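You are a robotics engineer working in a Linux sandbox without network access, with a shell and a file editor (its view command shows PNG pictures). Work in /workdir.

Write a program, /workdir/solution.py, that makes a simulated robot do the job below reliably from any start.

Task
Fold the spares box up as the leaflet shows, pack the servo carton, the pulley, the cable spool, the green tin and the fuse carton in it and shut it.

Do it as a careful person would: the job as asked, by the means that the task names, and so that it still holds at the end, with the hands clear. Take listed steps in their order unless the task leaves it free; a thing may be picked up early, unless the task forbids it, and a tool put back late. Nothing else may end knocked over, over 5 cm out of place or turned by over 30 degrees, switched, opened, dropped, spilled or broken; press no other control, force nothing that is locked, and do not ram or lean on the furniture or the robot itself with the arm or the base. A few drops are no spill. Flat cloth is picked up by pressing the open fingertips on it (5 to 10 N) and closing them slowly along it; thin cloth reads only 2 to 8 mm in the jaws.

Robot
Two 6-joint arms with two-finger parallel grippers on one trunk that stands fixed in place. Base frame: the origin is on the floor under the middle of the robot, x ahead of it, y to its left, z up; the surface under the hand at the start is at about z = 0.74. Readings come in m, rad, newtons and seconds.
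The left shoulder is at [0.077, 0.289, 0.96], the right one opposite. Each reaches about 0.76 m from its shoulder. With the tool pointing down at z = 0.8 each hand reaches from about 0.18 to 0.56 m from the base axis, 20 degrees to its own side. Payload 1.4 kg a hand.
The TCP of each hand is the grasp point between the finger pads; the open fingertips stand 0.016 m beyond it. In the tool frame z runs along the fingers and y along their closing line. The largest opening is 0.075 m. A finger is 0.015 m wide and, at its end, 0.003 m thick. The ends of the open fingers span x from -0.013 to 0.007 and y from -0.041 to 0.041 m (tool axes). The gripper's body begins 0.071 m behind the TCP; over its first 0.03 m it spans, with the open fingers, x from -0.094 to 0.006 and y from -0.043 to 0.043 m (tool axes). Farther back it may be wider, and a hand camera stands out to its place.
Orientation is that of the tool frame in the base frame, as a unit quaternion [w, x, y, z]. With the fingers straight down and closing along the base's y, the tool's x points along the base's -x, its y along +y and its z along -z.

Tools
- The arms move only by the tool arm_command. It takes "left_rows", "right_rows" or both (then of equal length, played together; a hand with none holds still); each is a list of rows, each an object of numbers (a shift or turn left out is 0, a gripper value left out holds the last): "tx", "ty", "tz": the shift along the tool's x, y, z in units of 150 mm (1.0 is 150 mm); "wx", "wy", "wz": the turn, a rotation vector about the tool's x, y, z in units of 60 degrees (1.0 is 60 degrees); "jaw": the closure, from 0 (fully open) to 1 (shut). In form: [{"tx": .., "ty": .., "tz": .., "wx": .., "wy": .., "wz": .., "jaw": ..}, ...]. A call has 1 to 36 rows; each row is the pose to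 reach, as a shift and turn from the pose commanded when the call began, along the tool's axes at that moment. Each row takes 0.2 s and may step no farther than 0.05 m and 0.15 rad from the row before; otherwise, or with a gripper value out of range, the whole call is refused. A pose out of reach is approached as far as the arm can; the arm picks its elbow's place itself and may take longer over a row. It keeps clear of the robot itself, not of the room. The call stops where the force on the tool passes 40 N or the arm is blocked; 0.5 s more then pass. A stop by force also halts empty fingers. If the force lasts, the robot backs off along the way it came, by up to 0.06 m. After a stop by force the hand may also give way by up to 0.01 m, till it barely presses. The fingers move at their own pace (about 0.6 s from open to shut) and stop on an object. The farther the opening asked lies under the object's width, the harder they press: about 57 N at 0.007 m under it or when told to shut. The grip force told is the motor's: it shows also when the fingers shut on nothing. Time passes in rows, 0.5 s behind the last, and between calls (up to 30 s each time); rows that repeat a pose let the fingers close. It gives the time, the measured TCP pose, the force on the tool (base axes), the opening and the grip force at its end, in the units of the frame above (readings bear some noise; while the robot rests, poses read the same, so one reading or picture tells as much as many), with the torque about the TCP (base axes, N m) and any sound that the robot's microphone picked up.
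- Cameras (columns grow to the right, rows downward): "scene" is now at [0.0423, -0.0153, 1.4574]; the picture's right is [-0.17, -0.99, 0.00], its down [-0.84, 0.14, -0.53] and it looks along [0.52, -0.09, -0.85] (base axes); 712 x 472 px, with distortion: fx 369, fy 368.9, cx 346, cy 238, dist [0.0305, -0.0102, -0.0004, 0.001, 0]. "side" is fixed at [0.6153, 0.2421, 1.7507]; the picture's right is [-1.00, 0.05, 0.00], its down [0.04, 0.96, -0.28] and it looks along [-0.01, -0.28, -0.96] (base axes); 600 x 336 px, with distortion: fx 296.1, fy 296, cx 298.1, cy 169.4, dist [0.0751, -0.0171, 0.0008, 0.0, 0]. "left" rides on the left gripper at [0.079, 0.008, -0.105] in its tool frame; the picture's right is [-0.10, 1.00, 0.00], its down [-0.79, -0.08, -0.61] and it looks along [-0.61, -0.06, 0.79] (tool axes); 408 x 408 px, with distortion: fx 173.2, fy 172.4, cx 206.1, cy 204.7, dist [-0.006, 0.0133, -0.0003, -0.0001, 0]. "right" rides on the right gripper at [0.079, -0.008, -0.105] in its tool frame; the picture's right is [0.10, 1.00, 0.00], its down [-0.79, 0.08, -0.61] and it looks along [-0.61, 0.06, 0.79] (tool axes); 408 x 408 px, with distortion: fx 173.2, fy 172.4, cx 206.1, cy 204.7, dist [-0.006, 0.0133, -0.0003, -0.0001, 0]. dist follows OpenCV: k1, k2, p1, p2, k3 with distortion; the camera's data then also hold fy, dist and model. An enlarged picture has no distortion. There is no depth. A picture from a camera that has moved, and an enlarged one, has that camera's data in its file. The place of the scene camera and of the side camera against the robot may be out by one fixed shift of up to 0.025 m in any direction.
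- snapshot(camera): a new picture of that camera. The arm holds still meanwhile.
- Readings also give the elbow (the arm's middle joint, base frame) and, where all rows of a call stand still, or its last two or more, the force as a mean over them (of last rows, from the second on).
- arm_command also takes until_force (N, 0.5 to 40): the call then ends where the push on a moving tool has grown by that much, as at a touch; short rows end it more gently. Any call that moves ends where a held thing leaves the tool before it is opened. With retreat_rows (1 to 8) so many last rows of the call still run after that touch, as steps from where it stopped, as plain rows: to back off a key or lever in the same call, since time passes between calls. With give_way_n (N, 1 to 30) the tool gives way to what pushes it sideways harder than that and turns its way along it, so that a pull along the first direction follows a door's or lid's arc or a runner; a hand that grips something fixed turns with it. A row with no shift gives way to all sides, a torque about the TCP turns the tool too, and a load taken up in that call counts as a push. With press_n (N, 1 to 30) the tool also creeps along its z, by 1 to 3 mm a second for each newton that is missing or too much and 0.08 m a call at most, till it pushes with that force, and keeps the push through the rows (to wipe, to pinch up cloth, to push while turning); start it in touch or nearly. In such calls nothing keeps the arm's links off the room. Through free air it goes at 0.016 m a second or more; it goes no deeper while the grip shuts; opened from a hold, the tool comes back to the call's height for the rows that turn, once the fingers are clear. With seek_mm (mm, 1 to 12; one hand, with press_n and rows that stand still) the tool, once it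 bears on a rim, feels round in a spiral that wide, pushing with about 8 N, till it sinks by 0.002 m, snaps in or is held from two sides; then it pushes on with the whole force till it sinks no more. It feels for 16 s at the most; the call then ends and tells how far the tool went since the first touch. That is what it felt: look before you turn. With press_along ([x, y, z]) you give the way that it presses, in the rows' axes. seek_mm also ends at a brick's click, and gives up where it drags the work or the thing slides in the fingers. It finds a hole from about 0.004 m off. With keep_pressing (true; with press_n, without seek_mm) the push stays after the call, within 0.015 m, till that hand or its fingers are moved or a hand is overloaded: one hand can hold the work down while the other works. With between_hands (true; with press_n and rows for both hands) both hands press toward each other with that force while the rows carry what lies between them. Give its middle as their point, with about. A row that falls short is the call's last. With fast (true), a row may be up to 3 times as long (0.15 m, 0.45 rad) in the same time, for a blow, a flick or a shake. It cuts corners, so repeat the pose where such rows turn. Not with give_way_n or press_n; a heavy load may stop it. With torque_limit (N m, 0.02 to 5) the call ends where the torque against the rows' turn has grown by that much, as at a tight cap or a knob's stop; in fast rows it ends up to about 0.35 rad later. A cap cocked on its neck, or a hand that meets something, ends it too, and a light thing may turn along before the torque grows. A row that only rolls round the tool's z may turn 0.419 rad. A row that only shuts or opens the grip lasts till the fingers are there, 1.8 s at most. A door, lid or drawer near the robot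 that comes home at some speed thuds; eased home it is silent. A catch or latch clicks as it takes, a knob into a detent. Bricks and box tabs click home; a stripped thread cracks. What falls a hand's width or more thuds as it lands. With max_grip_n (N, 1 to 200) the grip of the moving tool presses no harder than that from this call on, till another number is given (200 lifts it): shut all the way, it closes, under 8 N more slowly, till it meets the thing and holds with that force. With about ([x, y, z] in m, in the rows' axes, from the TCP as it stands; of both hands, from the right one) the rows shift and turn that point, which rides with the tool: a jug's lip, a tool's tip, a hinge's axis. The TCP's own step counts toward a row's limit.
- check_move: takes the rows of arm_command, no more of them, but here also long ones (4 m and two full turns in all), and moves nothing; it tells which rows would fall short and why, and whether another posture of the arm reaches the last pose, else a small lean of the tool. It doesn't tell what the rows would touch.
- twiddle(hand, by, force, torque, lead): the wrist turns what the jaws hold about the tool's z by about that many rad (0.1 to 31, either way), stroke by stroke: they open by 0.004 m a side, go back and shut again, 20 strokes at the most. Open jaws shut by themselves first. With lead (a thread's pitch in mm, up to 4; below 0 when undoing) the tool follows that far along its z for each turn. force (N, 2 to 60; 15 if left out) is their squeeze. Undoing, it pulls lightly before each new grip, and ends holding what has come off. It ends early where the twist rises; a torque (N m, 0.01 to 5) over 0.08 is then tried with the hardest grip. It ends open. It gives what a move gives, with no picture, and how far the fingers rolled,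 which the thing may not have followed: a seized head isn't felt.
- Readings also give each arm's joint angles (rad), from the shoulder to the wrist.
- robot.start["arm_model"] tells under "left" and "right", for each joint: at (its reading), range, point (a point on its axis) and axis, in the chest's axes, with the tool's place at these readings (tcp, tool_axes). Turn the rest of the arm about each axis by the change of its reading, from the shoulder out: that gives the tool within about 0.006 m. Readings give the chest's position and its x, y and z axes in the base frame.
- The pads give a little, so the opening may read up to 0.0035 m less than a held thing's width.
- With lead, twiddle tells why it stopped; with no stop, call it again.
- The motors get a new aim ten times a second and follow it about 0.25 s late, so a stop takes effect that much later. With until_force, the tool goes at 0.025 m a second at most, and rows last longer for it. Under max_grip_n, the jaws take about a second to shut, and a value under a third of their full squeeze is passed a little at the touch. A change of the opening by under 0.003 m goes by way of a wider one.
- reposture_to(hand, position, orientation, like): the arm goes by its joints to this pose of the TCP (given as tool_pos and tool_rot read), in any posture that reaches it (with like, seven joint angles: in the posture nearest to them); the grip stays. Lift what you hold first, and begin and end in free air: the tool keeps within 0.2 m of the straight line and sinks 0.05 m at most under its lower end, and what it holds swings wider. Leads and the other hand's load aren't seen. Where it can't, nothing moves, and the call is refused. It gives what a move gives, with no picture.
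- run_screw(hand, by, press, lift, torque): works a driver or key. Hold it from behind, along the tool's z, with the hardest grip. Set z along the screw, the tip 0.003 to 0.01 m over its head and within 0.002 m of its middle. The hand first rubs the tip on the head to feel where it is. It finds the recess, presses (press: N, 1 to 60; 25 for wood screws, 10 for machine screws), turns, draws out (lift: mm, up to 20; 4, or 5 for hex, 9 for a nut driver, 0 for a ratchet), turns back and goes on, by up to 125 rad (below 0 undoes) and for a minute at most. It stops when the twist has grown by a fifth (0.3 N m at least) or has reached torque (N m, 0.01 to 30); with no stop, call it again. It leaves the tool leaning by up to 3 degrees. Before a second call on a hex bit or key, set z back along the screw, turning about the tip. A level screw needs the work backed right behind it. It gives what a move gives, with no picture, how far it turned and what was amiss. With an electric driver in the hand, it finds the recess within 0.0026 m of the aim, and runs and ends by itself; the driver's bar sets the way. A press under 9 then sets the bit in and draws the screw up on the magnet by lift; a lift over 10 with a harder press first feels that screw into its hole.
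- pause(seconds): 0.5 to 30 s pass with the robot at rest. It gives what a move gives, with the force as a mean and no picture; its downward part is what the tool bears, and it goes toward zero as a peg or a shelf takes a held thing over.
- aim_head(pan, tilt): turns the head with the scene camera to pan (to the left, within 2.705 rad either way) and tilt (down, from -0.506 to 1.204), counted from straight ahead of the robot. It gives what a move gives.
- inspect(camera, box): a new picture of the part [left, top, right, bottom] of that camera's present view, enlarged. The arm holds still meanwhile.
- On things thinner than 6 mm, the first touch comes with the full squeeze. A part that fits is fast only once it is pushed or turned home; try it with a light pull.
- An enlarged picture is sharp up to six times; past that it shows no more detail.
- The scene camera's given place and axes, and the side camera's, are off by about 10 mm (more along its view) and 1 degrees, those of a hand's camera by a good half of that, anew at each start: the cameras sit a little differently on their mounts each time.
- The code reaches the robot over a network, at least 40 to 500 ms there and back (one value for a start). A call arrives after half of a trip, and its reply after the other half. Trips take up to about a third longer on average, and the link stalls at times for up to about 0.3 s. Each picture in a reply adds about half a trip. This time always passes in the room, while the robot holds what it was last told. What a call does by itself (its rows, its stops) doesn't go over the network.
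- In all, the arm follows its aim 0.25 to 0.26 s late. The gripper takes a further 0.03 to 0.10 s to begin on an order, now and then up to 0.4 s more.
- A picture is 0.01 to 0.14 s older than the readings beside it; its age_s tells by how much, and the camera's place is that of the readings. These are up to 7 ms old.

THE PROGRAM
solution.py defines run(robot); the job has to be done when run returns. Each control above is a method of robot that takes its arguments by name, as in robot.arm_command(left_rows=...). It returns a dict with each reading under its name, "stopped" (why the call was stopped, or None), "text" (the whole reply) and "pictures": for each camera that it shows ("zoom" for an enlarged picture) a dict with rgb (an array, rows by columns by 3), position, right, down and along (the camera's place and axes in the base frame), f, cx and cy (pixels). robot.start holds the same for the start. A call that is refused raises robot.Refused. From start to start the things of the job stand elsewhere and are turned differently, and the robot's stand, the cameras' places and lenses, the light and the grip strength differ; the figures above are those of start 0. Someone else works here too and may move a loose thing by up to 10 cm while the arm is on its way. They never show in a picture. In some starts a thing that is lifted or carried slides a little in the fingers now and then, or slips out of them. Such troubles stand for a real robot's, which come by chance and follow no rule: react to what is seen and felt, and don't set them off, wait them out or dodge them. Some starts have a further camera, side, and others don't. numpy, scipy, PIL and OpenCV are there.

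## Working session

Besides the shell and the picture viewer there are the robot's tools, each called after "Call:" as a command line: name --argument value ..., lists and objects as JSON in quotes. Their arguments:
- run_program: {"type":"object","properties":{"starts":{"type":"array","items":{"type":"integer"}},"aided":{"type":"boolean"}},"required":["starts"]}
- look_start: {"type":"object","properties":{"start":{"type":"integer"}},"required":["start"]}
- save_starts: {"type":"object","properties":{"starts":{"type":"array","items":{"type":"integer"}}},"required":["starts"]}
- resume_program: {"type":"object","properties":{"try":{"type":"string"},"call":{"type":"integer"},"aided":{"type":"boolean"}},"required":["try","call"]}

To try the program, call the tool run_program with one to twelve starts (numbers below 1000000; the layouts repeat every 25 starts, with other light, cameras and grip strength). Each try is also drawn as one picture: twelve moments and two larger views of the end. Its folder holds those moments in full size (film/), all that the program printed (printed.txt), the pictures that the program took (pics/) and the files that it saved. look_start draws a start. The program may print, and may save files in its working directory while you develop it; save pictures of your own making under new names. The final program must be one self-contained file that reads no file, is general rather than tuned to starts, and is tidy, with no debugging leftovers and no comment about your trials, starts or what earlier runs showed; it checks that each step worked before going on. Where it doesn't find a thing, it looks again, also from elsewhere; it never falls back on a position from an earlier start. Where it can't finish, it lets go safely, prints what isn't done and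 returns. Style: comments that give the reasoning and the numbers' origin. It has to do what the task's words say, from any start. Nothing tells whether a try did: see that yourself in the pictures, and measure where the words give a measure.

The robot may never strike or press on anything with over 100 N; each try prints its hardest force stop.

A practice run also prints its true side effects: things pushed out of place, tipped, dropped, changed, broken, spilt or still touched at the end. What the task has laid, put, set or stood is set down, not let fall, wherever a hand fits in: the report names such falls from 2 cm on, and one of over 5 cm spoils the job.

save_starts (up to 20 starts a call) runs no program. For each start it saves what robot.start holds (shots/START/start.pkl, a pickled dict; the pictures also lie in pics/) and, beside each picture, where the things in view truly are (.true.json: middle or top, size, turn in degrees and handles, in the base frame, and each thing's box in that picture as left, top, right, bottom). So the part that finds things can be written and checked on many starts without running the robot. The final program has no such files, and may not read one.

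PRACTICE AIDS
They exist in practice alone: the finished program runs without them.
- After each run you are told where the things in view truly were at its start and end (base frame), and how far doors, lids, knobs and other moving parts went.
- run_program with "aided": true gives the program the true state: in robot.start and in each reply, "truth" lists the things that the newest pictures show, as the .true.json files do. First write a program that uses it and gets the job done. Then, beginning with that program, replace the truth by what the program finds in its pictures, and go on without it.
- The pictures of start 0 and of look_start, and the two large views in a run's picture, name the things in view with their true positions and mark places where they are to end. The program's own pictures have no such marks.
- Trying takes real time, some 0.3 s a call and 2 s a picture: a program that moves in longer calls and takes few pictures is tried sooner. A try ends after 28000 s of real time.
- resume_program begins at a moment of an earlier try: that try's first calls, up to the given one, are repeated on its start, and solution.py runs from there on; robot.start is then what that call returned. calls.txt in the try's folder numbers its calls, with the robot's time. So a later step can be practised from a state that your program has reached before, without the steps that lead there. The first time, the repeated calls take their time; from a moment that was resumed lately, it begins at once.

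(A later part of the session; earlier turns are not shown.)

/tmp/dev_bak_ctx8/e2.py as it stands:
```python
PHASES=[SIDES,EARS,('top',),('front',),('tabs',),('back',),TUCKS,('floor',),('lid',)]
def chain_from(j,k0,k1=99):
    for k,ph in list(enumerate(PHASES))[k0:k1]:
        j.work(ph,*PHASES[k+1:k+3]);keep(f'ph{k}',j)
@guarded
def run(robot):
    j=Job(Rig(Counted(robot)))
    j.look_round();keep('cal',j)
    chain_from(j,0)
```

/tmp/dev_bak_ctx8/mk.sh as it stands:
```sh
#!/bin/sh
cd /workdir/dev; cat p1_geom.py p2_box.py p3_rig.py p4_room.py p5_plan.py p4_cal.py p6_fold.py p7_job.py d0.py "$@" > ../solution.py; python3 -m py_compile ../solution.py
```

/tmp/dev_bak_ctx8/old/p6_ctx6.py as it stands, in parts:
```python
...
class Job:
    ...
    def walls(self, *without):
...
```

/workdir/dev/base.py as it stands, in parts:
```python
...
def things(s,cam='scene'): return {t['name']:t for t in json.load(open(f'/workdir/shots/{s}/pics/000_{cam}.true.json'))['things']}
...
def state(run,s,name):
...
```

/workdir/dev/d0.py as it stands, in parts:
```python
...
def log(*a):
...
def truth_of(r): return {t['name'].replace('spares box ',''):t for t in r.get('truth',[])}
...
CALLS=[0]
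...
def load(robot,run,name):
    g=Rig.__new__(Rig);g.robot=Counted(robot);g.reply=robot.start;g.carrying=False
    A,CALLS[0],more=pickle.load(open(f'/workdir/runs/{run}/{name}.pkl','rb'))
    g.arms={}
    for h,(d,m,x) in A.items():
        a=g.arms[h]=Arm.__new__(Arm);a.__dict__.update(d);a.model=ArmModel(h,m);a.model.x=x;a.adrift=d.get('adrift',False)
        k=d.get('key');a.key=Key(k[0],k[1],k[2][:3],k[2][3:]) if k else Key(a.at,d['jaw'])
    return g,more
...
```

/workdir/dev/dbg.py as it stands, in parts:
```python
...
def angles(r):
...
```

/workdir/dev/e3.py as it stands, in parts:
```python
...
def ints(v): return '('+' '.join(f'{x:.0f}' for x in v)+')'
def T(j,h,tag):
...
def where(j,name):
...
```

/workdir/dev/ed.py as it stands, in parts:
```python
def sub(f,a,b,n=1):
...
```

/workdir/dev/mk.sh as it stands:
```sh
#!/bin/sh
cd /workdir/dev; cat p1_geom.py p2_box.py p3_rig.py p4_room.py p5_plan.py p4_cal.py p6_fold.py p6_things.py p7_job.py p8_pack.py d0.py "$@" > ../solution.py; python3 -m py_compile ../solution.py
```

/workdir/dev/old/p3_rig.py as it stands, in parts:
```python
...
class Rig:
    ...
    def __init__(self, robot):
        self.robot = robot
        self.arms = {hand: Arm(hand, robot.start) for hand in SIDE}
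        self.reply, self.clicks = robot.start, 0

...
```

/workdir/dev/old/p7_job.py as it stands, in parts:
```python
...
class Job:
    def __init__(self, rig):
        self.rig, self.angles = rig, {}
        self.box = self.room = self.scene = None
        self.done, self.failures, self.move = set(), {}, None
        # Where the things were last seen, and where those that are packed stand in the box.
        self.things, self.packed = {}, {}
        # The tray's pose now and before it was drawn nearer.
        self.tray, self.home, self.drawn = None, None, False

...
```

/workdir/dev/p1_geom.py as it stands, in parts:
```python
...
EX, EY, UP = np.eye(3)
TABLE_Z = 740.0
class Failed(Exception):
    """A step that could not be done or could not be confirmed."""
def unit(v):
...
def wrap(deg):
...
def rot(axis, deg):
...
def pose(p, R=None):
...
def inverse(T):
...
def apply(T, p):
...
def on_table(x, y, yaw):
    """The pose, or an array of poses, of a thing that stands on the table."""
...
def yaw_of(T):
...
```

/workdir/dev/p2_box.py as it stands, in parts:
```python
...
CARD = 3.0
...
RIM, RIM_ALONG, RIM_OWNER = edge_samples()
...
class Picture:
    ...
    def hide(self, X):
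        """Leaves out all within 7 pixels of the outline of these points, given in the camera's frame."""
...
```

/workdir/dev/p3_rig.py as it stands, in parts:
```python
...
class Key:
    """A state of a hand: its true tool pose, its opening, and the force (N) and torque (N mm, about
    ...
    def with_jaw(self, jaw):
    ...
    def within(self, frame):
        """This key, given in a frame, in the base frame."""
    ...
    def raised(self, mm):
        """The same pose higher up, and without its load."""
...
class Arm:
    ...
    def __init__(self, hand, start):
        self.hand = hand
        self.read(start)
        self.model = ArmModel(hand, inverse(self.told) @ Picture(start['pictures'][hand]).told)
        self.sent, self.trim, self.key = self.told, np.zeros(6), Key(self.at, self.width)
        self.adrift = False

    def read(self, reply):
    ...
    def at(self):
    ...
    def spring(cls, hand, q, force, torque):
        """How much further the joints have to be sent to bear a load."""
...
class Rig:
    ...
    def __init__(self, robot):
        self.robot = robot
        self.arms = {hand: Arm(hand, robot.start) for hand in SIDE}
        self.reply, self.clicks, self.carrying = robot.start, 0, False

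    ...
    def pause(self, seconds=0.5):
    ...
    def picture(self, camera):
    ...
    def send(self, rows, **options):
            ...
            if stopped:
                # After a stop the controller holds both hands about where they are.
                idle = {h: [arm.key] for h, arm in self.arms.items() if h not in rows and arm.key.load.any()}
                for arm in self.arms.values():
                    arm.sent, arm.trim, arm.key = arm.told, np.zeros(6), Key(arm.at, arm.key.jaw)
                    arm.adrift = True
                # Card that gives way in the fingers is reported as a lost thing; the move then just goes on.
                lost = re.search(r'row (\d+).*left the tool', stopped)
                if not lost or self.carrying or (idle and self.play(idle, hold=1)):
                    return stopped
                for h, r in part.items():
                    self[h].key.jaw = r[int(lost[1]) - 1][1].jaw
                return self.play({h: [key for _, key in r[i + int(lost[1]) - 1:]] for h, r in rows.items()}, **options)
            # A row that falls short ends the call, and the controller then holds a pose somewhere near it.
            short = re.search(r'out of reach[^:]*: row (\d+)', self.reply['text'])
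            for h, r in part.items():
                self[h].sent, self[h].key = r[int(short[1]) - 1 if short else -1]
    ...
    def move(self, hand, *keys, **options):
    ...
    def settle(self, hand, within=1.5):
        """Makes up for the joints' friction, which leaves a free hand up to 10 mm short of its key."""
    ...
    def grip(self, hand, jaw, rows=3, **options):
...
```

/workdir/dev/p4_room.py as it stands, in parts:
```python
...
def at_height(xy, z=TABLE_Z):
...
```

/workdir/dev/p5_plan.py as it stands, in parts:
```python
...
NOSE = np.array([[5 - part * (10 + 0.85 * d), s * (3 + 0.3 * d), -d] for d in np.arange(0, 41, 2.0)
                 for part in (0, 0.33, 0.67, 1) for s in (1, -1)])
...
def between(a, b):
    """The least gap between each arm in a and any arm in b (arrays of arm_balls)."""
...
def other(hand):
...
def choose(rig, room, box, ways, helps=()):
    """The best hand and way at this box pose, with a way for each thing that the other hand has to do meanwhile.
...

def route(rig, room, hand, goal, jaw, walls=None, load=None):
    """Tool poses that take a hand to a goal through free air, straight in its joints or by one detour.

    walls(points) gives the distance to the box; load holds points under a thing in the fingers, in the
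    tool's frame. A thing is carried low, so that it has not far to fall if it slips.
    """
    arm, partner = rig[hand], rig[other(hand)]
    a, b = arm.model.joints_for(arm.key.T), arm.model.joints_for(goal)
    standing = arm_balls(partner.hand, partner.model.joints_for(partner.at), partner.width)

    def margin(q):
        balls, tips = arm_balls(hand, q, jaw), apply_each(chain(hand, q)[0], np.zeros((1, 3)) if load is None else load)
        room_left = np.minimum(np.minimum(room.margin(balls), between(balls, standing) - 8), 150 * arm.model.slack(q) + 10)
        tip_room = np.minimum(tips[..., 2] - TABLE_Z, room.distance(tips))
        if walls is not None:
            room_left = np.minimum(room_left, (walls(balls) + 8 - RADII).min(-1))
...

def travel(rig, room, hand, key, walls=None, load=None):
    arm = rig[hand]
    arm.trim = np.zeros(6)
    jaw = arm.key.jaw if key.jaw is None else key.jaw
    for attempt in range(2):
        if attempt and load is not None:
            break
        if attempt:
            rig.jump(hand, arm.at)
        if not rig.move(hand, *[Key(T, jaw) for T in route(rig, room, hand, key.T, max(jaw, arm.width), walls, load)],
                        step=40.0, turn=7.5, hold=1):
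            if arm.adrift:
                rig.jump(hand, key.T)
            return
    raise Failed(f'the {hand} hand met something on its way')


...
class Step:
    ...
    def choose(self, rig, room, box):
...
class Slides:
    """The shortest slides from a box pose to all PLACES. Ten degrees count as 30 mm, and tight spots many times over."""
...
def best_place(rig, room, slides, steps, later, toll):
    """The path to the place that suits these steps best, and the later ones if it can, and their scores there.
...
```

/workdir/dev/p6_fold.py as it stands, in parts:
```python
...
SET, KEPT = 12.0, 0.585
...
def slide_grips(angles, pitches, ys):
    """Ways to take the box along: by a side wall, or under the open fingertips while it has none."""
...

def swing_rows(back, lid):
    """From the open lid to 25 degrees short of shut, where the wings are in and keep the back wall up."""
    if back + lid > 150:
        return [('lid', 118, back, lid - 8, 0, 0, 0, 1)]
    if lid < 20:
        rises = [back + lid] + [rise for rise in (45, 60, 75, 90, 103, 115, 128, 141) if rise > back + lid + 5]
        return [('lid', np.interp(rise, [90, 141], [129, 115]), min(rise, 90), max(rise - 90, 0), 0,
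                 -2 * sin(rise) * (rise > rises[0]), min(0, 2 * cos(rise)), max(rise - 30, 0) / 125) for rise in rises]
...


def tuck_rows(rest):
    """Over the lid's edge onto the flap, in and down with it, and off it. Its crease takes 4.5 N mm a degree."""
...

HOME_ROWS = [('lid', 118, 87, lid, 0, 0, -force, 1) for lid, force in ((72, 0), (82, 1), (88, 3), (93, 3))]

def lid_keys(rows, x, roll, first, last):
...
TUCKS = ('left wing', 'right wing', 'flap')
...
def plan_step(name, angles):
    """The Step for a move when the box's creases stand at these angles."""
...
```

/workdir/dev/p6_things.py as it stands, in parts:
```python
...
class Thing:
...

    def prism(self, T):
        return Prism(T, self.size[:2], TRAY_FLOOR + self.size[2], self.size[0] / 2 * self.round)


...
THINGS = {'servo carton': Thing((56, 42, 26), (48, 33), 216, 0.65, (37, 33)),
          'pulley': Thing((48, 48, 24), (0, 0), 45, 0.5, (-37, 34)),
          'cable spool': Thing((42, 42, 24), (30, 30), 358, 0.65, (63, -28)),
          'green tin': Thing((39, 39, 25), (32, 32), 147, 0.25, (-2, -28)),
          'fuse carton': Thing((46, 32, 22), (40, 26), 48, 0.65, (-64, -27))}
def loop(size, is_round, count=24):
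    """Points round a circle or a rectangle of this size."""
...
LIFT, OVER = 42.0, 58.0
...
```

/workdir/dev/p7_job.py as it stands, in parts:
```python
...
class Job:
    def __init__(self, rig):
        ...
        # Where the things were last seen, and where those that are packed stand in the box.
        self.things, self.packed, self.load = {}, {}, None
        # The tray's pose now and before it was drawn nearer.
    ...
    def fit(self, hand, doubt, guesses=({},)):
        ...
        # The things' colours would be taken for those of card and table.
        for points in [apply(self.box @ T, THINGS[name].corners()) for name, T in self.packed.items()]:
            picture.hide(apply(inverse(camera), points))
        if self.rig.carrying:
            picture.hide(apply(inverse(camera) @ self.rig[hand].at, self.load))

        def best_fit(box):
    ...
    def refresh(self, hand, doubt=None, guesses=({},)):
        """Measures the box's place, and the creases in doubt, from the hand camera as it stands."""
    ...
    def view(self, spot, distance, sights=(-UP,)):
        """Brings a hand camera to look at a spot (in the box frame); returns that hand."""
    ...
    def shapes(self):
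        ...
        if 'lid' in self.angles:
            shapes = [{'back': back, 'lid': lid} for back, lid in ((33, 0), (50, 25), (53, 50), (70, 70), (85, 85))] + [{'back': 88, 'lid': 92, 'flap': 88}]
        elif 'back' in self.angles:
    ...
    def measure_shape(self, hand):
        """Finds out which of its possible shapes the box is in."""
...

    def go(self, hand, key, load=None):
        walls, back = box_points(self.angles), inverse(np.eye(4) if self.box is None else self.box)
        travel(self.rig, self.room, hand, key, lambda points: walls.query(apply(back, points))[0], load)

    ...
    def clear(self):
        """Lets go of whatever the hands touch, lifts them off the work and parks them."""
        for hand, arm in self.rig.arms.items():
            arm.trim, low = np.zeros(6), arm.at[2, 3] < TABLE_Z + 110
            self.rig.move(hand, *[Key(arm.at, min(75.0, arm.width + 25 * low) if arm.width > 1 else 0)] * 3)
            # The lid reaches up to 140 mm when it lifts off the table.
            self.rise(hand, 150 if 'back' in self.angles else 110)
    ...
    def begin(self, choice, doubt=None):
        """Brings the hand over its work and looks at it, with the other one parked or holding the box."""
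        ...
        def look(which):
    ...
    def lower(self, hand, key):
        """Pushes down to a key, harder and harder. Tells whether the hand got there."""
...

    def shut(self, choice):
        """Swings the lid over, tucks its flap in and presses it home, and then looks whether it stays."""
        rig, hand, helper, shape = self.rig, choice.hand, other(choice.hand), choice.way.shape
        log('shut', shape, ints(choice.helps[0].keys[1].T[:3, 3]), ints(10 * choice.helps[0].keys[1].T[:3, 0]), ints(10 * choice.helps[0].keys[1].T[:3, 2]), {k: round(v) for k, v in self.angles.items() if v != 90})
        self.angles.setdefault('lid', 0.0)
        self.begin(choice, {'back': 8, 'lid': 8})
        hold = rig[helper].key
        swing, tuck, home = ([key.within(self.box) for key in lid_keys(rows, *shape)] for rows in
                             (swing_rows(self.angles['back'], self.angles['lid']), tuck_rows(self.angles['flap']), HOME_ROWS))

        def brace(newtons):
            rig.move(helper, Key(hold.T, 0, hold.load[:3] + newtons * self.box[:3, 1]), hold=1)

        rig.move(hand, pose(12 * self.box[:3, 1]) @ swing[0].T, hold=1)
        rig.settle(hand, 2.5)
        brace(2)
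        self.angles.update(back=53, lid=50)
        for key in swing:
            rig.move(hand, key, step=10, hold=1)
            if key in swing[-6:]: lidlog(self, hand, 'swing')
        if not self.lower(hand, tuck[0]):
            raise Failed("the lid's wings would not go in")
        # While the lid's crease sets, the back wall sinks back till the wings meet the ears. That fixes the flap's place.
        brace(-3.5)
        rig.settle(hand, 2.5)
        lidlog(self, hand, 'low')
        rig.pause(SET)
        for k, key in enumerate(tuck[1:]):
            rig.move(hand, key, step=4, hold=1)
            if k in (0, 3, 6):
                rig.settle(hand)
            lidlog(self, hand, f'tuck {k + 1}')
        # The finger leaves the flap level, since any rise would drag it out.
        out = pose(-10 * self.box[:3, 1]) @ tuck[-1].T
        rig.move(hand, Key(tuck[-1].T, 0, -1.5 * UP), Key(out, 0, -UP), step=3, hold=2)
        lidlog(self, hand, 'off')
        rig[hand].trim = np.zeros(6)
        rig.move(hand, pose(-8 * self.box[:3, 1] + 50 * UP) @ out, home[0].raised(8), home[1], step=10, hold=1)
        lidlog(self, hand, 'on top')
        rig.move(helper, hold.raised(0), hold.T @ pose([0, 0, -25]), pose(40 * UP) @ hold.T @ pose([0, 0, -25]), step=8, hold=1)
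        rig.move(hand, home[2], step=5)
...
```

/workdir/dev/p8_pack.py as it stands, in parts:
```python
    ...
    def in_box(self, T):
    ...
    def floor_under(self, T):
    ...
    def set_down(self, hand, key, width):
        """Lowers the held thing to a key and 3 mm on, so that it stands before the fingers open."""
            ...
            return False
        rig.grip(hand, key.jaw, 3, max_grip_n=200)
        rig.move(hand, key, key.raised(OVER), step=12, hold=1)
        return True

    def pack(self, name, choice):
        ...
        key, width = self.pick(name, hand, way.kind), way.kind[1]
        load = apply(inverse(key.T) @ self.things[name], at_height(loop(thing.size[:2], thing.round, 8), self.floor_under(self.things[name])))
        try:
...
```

```bash
cd /workdir/dev; export PYTHONPATH=.; cat > /tmp/e.py <<'E'
from ed import *
f='p7_job.py'
sub(f,""", (70, 70), (85, 85))] + [{'back': 88, 'lid': 92, 'flap': 88}]""",""", (70, 70), (85, 85), (88, 92))]""")
sub(f,"self.things, self.packed, self.load = {}, {}, None","self.things, self.packed = {}, {}")
sub(f,"""        for points in [apply(self.box @ T, THINGS[name].corners()) for name, T in self.packed.items()]:
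            picture.hide(apply(inverse(camera), points))
        if self.rig.carrying:
            picture.hide(apply(inverse(camera) @ self.rig[hand].at, self.load))
""","""        for name, T in self.packed.items():
            picture.hide(apply(inverse(camera) @ self.box @ T, THINGS[name].corners(CARD)))
        if self.rig[hand].load is not None:
            picture.hide(apply(inverse(camera) @ self.rig[hand].at, self.rig[hand].load))
""")
sub(f,"def go(self, hand, key, load=None):","def go(self, hand, key):")
sub(f,"walls.query(apply(back, points))[0], load)","walls.query(apply(back, points))[0])")
sub(f,"""        for hand, arm in self.rig.arms.items():
            arm.trim, low""","""        for hand, arm in self.rig.arms.items():
            if arm.load is not None:
                self.put_aside(hand)
            arm.trim, low""")
between(f,'    def shut(self, choice):',None,'''    def shut(self, choice):
        """Swings the lid over, tucks its flap in and presses it home, and then looks whether it stays."""
        rig, hand, helper, shape = self.rig, choice.hand, other(choice.hand), choice.way.shape
        log('shut', shape, ints(choice.helps[0].keys[1].T[:3, 3]), ints(10 * choice.helps[0].keys[1].T[:3, 0]), ints(10 * choice.helps[0].keys[1].T[:3, 2]), {k: round(v) for k, v in self.angles.items() if v != 90})
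        self.angles.setdefault('lid', 0.0)
        fit = self.begin(choice, {'back': 10, 'lid': 5})
        self.angles.update({name: max(0.0, fit.angles[name]) for name in ('back', 'lid')})
        swing, tuck, home = ([key.within(self.box) for key in lid_keys(rows, *shape)] for rows in
                             (swing_rows(self.angles['back'], self.angles['lid']), tuck_rows(self.angles['flap']), HOME_ROWS))
        hold = rig[helper].key
        if self.angles['back'] + self.angles['lid'] <= AJAR:
            self.angles.update(back=53, lid=50)
            self.tuck_in(hand, swing, tuck, hold)
        rig.move(hand, home[0].raised(8), home[1], step=10, hold=1)
        lidlog(self, hand, 'on top')
        rig.move(helper, hold.raised(0), hold.T @ pose([0, 0, -25]), pose(40 * UP) @ hold.T @ pose([0, 0, -25]), step=8, hold=1)
        rig.move(hand, home[2], step=5)
        self.lower(hand, home[3])
        rig.settle(hand)
        lidlog(self, hand, 'home')
        # The longer the creases are held, the less they spring.
        rig.pause(SET)
        rig.move(hand, home[3].raised(0), home[3].raised(12), home[3].raised(60), step=6, hold=1)
        lidlog(self, hand, 'left')
        self.angles.update(back=88, lid=92)
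        # From the side, a lid that gapes by 2 degrees stands out against the table.
        self.measure_shape(self.view([0, -40, 40], 290, [rot(EY, deg) @ -UP for deg in (-42, 42)]))
        for _ in range(2): lidlog(self, hand, 'later'); rig.pause(20)
        if self.angles['back'] + self.angles['lid'] < 175:
            raise Failed('the lid does not stay shut')

    def tuck_in(self, hand, swing, tuck, hold):
        """Takes the lid over till its flap is a third of the way in, while the other hand holds the box."""
        rig, inwards = self.rig, self.box[:3, 1]

        def brace(newtons):
            rig.move(other(hand), Key(hold.T, 0, hold.load[:3] + newtons * inwards), hold=1)

        rig.move(hand, pose(12 * inwards) @ swing[0].T, hold=1)
        rig.settle(hand, 2.5)
        brace(2)
        for key in swing:
            rig.move(hand, key, step=10, hold=1)
            if key in swing[-6:]: lidlog(self, hand, 'swing')
        if not self.lower(hand, tuck[0]):
            raise Failed("the lid's wings would not go in")
        # While the lid's crease sets, the back wall sinks back till the wings meet the ears. That fixes the flap's place.
        brace(-3.5)
        rig.settle(hand, 2.5)
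        lidlog(self, hand, 'low')
        rig.pause(SET)
        for k, key in enumerate(tuck[1:]):
            rig.move(hand, key, step=4, hold=1)
            if k in (0, 3, 6):
                rig.settle(hand)
            lidlog(self, hand, f'tuck {k + 1}')
        # The finger leaves the flap level, since any rise would drag it out.
        out = pose(-10 * inwards) @ tuck[-1].T
        rig.move(hand, Key(tuck[-1].T, 0, -1.5 * UP), Key(out, 0, -UP), step=3, hold=2)
        lidlog(self, hand, 'off')
        rig[hand].trim = np.zeros(6)
        rig.move(hand, pose(50 * UP - 8 * inwards) @ out, step=10)
''')
f='p6_fold.py'
sub(f,"    if back + lid > 150:\n","    if back + lid > AJAR:\n")
sub(f,"""def swing_rows(""","""def swing_rows(""")
sub(f,"""HOME_ROWS = [""","""# A lid that stands further over than this has its flap in already, and only needs pressing home.
AJAR = 163
HOME_ROWS = [""")
f='p3_rig.py'
sub(f,"self.reply, self.clicks, self.carrying = robot.start, 0, False","self.reply, self.clicks = robot.start, 0")
sub(f,"if not lost or self.carrying or (idle","if not lost or any(self[h].load is not None for h in rows) or (idle")
sub(f,"        self.adrift = False\n","        self.adrift, self.load = False, None\n")
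sub(f,"""'trim' is a further joint offset that makes up for friction.\"\"\"""","""'trim' is a further joint offset that makes up for friction. 'load' holds the corners
    of a thing in the fingers, in the tool's frame.\"\"\"""")
f='p5_plan.py'
sub(f,"def route(rig, room, hand, goal, jaw, walls=None, load=None):","def route(rig, room, hand, goal, jaw, walls=None):")
sub(f,"""    walls(points) gives the distance to the box; load holds points under a thing in the fingers, in the
    tool's frame. A thing is carried low, so that it has not far to fall if it slips.
""","""    walls(points) gives the distance to the box. A thing is carried low, so that it has not far to fall if it slips.
""")
sub(f,"arm, partner = rig[hand], rig[other(hand)]\n","arm, partner, load = rig[hand], rig[other(hand)], rig[hand].load\n")
sub(f,"def travel(rig, room, hand, key, walls=None, load=None):","def travel(rig, room, hand, key, walls=None):")
sub(f,"if attempt and load is not None:","if attempt and arm.load is not None:")
sub(f,"max(jaw, arm.width), walls, load)]","max(jaw, arm.width), walls)]")
f='p6_things.py'
sub(f,"""    def prism(self, T):""","""    def corners(self, floor):
        return np.concatenate([at_height(loop(self.size[:2], self.round, 8), floor + z) for z in (0, self.size[2])])

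    def prism(self, T):""")
f='p8_pack.py'
sub(f,"""        rig.grip(hand, key.jaw, 3, max_grip_n=200)
        rig.move(hand, key, key.raised(OVER), step=12, hold=1)
        return True
""","""        arm.load = None
        rig.grip(hand, key.jaw, 3, max_grip_n=200)
        rig.move(hand, key, key.raised(OVER), step=12, hold=1)
        return True

    def holds_still(self, hand):
        \"\"\"Tells whether a thing is still between the fingers; the narrowest is 32 mm wide.\"\"\"
        self.rig.grip(hand, 0, 4)
        if self.rig[hand].width < 18:
            self.rig[hand].load = None
        return self.rig[hand].load is not None

    def put_aside(self, hand):
        \"\"\"Lowers a thing that cannot be taken anywhere else straight down, till it stands on something.\"\"\"
        arm = self.rig[hand]
        if self.holds_still(hand):
            drop = apply(arm.at, arm.load)[:, 2].min() - TABLE_Z
            self.rig.move(hand, Key(pose(-drop * UP) @ arm.at, 0), step=6, hold=1, until_force=8)
            arm.load = None
            self.rig.move(hand, *[Key(arm.at, min(75.0, arm.width + 14))] * 3, max_grip_n=200)
""")
between(f,"        load = apply(inverse(key.T) @ self.things[name], at_height(",None,"""        arm.load = apply(inverse(key.T) @ self.things[name], thing.corners(self.floor_under(self.things[name])))
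        try:
            rig.move(hand, key.raised(OVER if self.in_box(key.T) else LIFT).with_jaw(0), step=12, hold=1)
            T(self, hand, 'lifted')
            for _ in range(3):
                planned = self.box
                if arm.width < width - 8:
                    break
                self.go(hand, way.keys[0].within(planned).with_jaw(0))
                self.refresh(hand)
                if np.linalg.norm(apply(self.box, RIM[::100]) - apply(planned, RIM[::100]), axis=1).max() > 25:
                    continue
                if self.set_down(hand, way.keys[1].within(self.box), width):
                    self.packed[name] = way.place
                    T(self, hand, 'packed ' + where(self, name))
                    return
                rig.move(hand, way.keys[0].within(self.box).with_jaw(0), step=12, hold=1)
            raise Failed(f'the {name} could not be set down in the box')
        except Failed:
            if not self.holds_still(hand):
                self.things[name] = on_table(*arm.at[:2, 3], 0)
                raise Failed(f'the {name} slipped out of the fingers') from None
            self.go(hand, key.raised(OVER).with_jaw(0))
            self.set_down(hand, key, arm.width + 1.5)
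            raise
""")
f='d0.py'
sub(f,"g.reply=robot.start;g.carrying=False","g.reply=robot.start")
sub(f,"a.adrift=d.get('adrift',False)","a.adrift=d.get('adrift',False);a.load=None")
open(f,'a').write('''
def lidlog(j,h,tag):
    g=j.rig;a=g[h];I=inverse(j.box)
    r=g.robot.inspect(camera=h,box=[40,40,368,368]);t=truth_of(r)
    if 'lid' not in t or 'flap' not in t and 'lid flap' not in t or tag in('low','off','home','left','later'):
        look(g,'scene',apply(j.box,[0,20,60]),260);t={**truth_of(g.reply),**t}
    o=''
    if 'spares box' in t:
        b=t['spares box'];Bt=on_table(b['centre'][0]*1000,b['centre'][1]*1000,b['yaw']);o+=' box'+ints([*apply(I,Bt[:3,3])[:2],wrap(b['yaw']-yaw_of(j.box)),b['tilt']])
    P=lambda n,k: apply(I,np.array(t[n][k])*1000)
    if 'back wall' in t: o+=' b%.1f'%t['back wall']['now']
    if 'lid' in t: o+=' l%.1f hinge'%t['lid']['now']+ints(P('lid','pivot')[1:])
    n=[k for k in t if k.endswith('flap')]
    if n:
        p,c=P(n[0],'pivot'),P(n[0],'centre');d=unit((c-p)*[0,1,1]);N=apply(I@a.at,NOSE[:8]);push=np.array([0,-d[2],d[1]]);q=N[(N@push).argmax()]
        o+=' f%.1f at'%t[n[0]]['now']+ints(p[1:])+' tip'+ints((p+35.2*d)[1:])+' r%.0f gap%.1f'%((q-p)@d,-(q-p)@push-1.5)
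    log(CALLS[0],tag,'at'+ints(apply(I,a.at[:3,3])[1:]),'lag'+ints(I[:3,:3]@(a.key.T-a.at)[:3,3]),'F'+ints((I[:3,:3]@a.force)[1:]),o,(g.reply['stopped'] or '')[:60])
''')
sub('base.py',"a.key=Key(k[0],k[1],k[2][:3],k[2][3:])","a.key=Key(k[0],k[1],k[2][:3],k[2][3:]);a.load=None")
E
python3 /tmp/e.py; grep -n "carrying\|load=\|, load)" p*.py; ./lg.sh 066_start13 130 | awk '/^== floor/{p=1} p' | head -9; cat > t23.py <<'E'
exec(open('/workdir/dev/base.py').read())
for run,s,ph,more in((66,13,'floor',{}),(66,4,'floor',{}),(59,12,'floor',{}),(59,0,'floor',{}),(66,13,'floor',dict(back=53,lid=50)),(59,12,'floor',dict(back=53,lid=50))):
    j,g=state(run,s,ph);j.failures={};name='lid'
    j.angles.update({k:92 for k in TUCKS},flap=64,back=32);j.angles.update(more)
    t=time.time()
    st=plan_step(name,j.angles);print(s,name,len(st.ways.ways),[len(h.ways) for h in st.helps],round(time.time()-t,1))
    c=st.choose(g,j.room,j.box);print(c and c.score,round(time.time()-t,1))
    sl=Slides(g,j.room,j.box,j.angles,slide_grips(j.angles,(0,-30,30),(0,)))
    path,score=best_place(g,j.room,sl,[st],[],0.004);print(score,round(time.time()-t,1))
    if path is not None:
        c=st.choose(g,j.room,path[-1]);print(c.hand,c.way.shape,round(c.way.cost,1),[(w.keys[1].T[:3,3],10*w.keys[1].T[:3,0],10*w.keys[1].T[:3,2],w.keys[1].load[2],round(w.cost,1)) for w in c.helps])
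E
timeout 560 python3 t23.py
```

```text
== floor right 25 cost 0.2 [] t 1398
 fit right 219 0.81 dz-0.3 f35(4)
441 tipped 0 at(111 -1 33) lag(0 1 -11) w1.8 F(1 3 3) box (437 -169 747 138 4) 
 fit right 383 0.96 dz-0.2 f0(1)
443 left at(111 0 89) lag(-0 -2 3) w30.0 F(-1 -0 -1) box (436 -169 741 138 0) 
saved floor after call 443
== lid right 22 cost 1.5 [(np.float64(2.0), 0)] t 1413
shut (-70, -30, array([-10.6, 10.6, 0. ]), array([0., 0., 0.])) (68 -70 51) (1 9 4) (-4 4 -8) {'right back ear': 91, 'left back ea
 fit left 593 0.99 dz0.4 lbe84(1) b30(1) lw90(5) l-2(4)Traceback (most recent call last):
  File "/workdir/dev/t23.py", line 1, in <module>
    exec(open('/workdir/dev/base.py').read())
    ~~~~^^^^^^^^^^^^^^^^^^^^^^^^^^^^^^^^^^^^^
  File "<string>", line 1, in <module>
  File "p1_geom", line 7, in <module>
    c=st.choose(g,j.room,j.box);print(c and c.score,round(time.time()-t,1))
    ^^^^^^
ModuleNotFoundError: No module named 'cv2'
```

```bash
cd /workdir/dev; ls; cat mk.sh; cat e2.py; cat e3.py; cat t23.py
```

```text
a.png
b.png
base.py
cal1.py
cal2.py
cal3.py
cal4.pkl
cal4.py
cal5.py
counter.txt
d0.py
dbg.py
e1.py
e2.py
e3.py
e4.py
e5.py
e6.py
e7.py
e8.py
ed.py
exp1.py
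exp2.py
geo.py
kin.py
lg.sh
lib.py
lib_old.py
m0.png
m1.png
m18.png
m9.png
mk.sh
mm.py
mont.py
o1
o2
old
p1_geom.py
p2_box.py
p3_rig.py
p4_cal.py
p4_room.py
p5_plan.py
p6_fold.py
p6_things.py
p7_job.py
p8_pack.py
rect.png
rect.py
s3.py
s5.py
sim2.py
sim4.py
sm.sh
summ.py
t1.py
t10.py
t11.py
t12.py
t13.py
t14.py
t15.py
t16.py
t17.py
t18.py
t19.py
t2.py
t20.py
t21.py
t22.py
t23.py
t24.py
t25.py
t26.py
t27.py
t28.py
t29.py
t3.py
t30.py
t31.py
t32.py
t4.py
t5.py
t6.py
t7.py
t8.py
t9.py
t_ik.py
top.py
vis0.py
#!/bin/sh
cd /workdir/dev; cat p1_geom.py p2_box.py p3_rig.py p4_room.py p5_plan.py p4_cal.py p6_fold.py p6_things.py p7_job.py p8_pack.py d0.py "$@" > ../solution.py; python3 -m py_compile ../solution.py
@guarded
def run(robot):
    j=Job(Rig(Counted(robot)))
    j.look_round();keep('cal',j)
    j.done|={*THINGS,'things','tray'};j.failures['lid']=2
    Step.shuffled=(lambda f: lambda s,n: f(s,0 if n==2 and j.pending()[0]==['lid'] else n))(Step.shuffled)
    j.work()
    log('DONE')
def peek(g,h):
    r=g.robot.inspect(camera=h,box=[90,90,330,310])
    if 'truth' in r: g.reply=dict(g.reply,truth=r['truth'])
LAST={}
def changes(r):
    T=truth_of(r);o=[]
    for n,t in T.items():
        if 'now' in t and abs(t['now']-LAST.get(n,0))>=2: LAST[n]=t['now'];o.append(f"{''.join(w[0] for w in n.split())}={t['now']:.0f}")
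    if 'spares box' in T:
        b=T['spares box'];v=np.r_[np.array(b['centre'])*1000,b['yaw'],b['tilt']]
        if np.abs(v-LAST.get('box',0)).max()>=2: LAST['box']=v;o.append('box '+ints(v))
    return ' '.join(o)
def ints(v): return '('+' '.join(f'{x:.0f}' for x in v)+')'
def T(j,h,tag):
    g=j.rig;a=g[h];I=inverse(j.box)
    log(CALLS[0],tag,'at'+ints(apply(I,a.at[:3,3])),'lag'+ints(I[:3,:3]@(a.key.T-a.at)[:3,3]),'w%.1f'%a.width,'F'+ints(I[:3,:3]@a.force),changes(g.reply),(g.reply['stopped'] or '')[:70])
def keep(name,j,**m):
    d={k:v for k,v in j.__dict__.items() if k not in('rig','room','more')}
    room={k:v for k,v in j.room.__dict__.items() if k not in('field','blocks','reserved')}
    save(name,j.rig,job=d,room=room,clicks=j.rig.clicks,**m)
def load_room(d):
    r=Room.__new__(Room);r.__dict__.update(d);r.height=np.where(r.height==30,-1,r.height)
    r.blocks=[loaded_tray(r.tray)] if r.tray is not None else []
    r.reserved=d.get('reserved',[]);r.raise_field();return r
def job(robot,run,start,name):
    g,m=load(robot,f'{run:03d}_start{start}',name);j=Job(g);j.__dict__.update(m['job']);j.room=load_room(m['room']);g.clicks=m['clicks'];j.more=m;return j,g
def resync(j):
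    """after a replay: take the arms as they are"""
    g=j.rig;g.take(g.robot.start)
    for h,a in g.arms.items():
        a.sent=a.told;a.key=Key(a.at,a.width);a.trim=np.zeros(6);g.jump(h,pose(UP*max(0,830-a.at[2,3]))@a.at)
    j.park();j.relocate();log('resync',{k:round(v) for k,v in j.angles.items()})
def guarded(f):
    def run(robot):
        try: f(robot)
        except Exception as e:
            import traceback;log('CRASH',''.join(l for l in traceback.format_exc().splitlines(True) if '~' not in l and '^' not in l)[-700:])
    return run
def where(j,name):
    t=truth_of(j.rig.reply)
    if name not in t or 'spares box' not in t: return '?'
    p=apply(inverse(true_box(j.rig.reply)),np.array(t[name]['centre'])*1000);return name+ints([*p,wrap(t[name]['yaw']-t['spares box']['yaw']),t[name].get('tilt',0)])
exec(open('/workdir/dev/base.py').read())
for run,s,ph,more in((66,13,'floor',{}),(66,4,'floor',{}),(59,12,'floor',{}),(59,0,'floor',{}),(66,13,'floor',dict(back=53,lid=50)),(59,12,'floor',dict(back=53,lid=50))):
    j,g=state(run,s,ph);j.failures={};name='lid'
    j.angles.update({k:92 for k in TUCKS},flap=64,back=32);j.angles.update(more)
    t=time.time()
    st=plan_step(name,j.angles);print(s,name,len(st.ways.ways),[len(h.ways) for h in st.helps],round(time.time()-t,1))
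    c=st.choose(g,j.room,j.box);print(c and c.score,round(time.time()-t,1))
    sl=Slides(g,j.room,j.box,j.angles,slide_grips(j.angles,(0,-30,30),(0,)))
    path,score=best_place(g,j.room,sl,[st],[],0.004);print(score,round(time.time()-t,1))
    if path is not None:
        c=st.choose(g,j.room,path[-1]);print(c.hand,c.way.shape,round(c.way.cost,1),[(w.keys[1].T[:3,3],10*w.keys[1].T[:3,0],10*w.keys[1].T[:3,2],w.keys[1].load[2],round(w.cost,1)) for w in c.helps])
```

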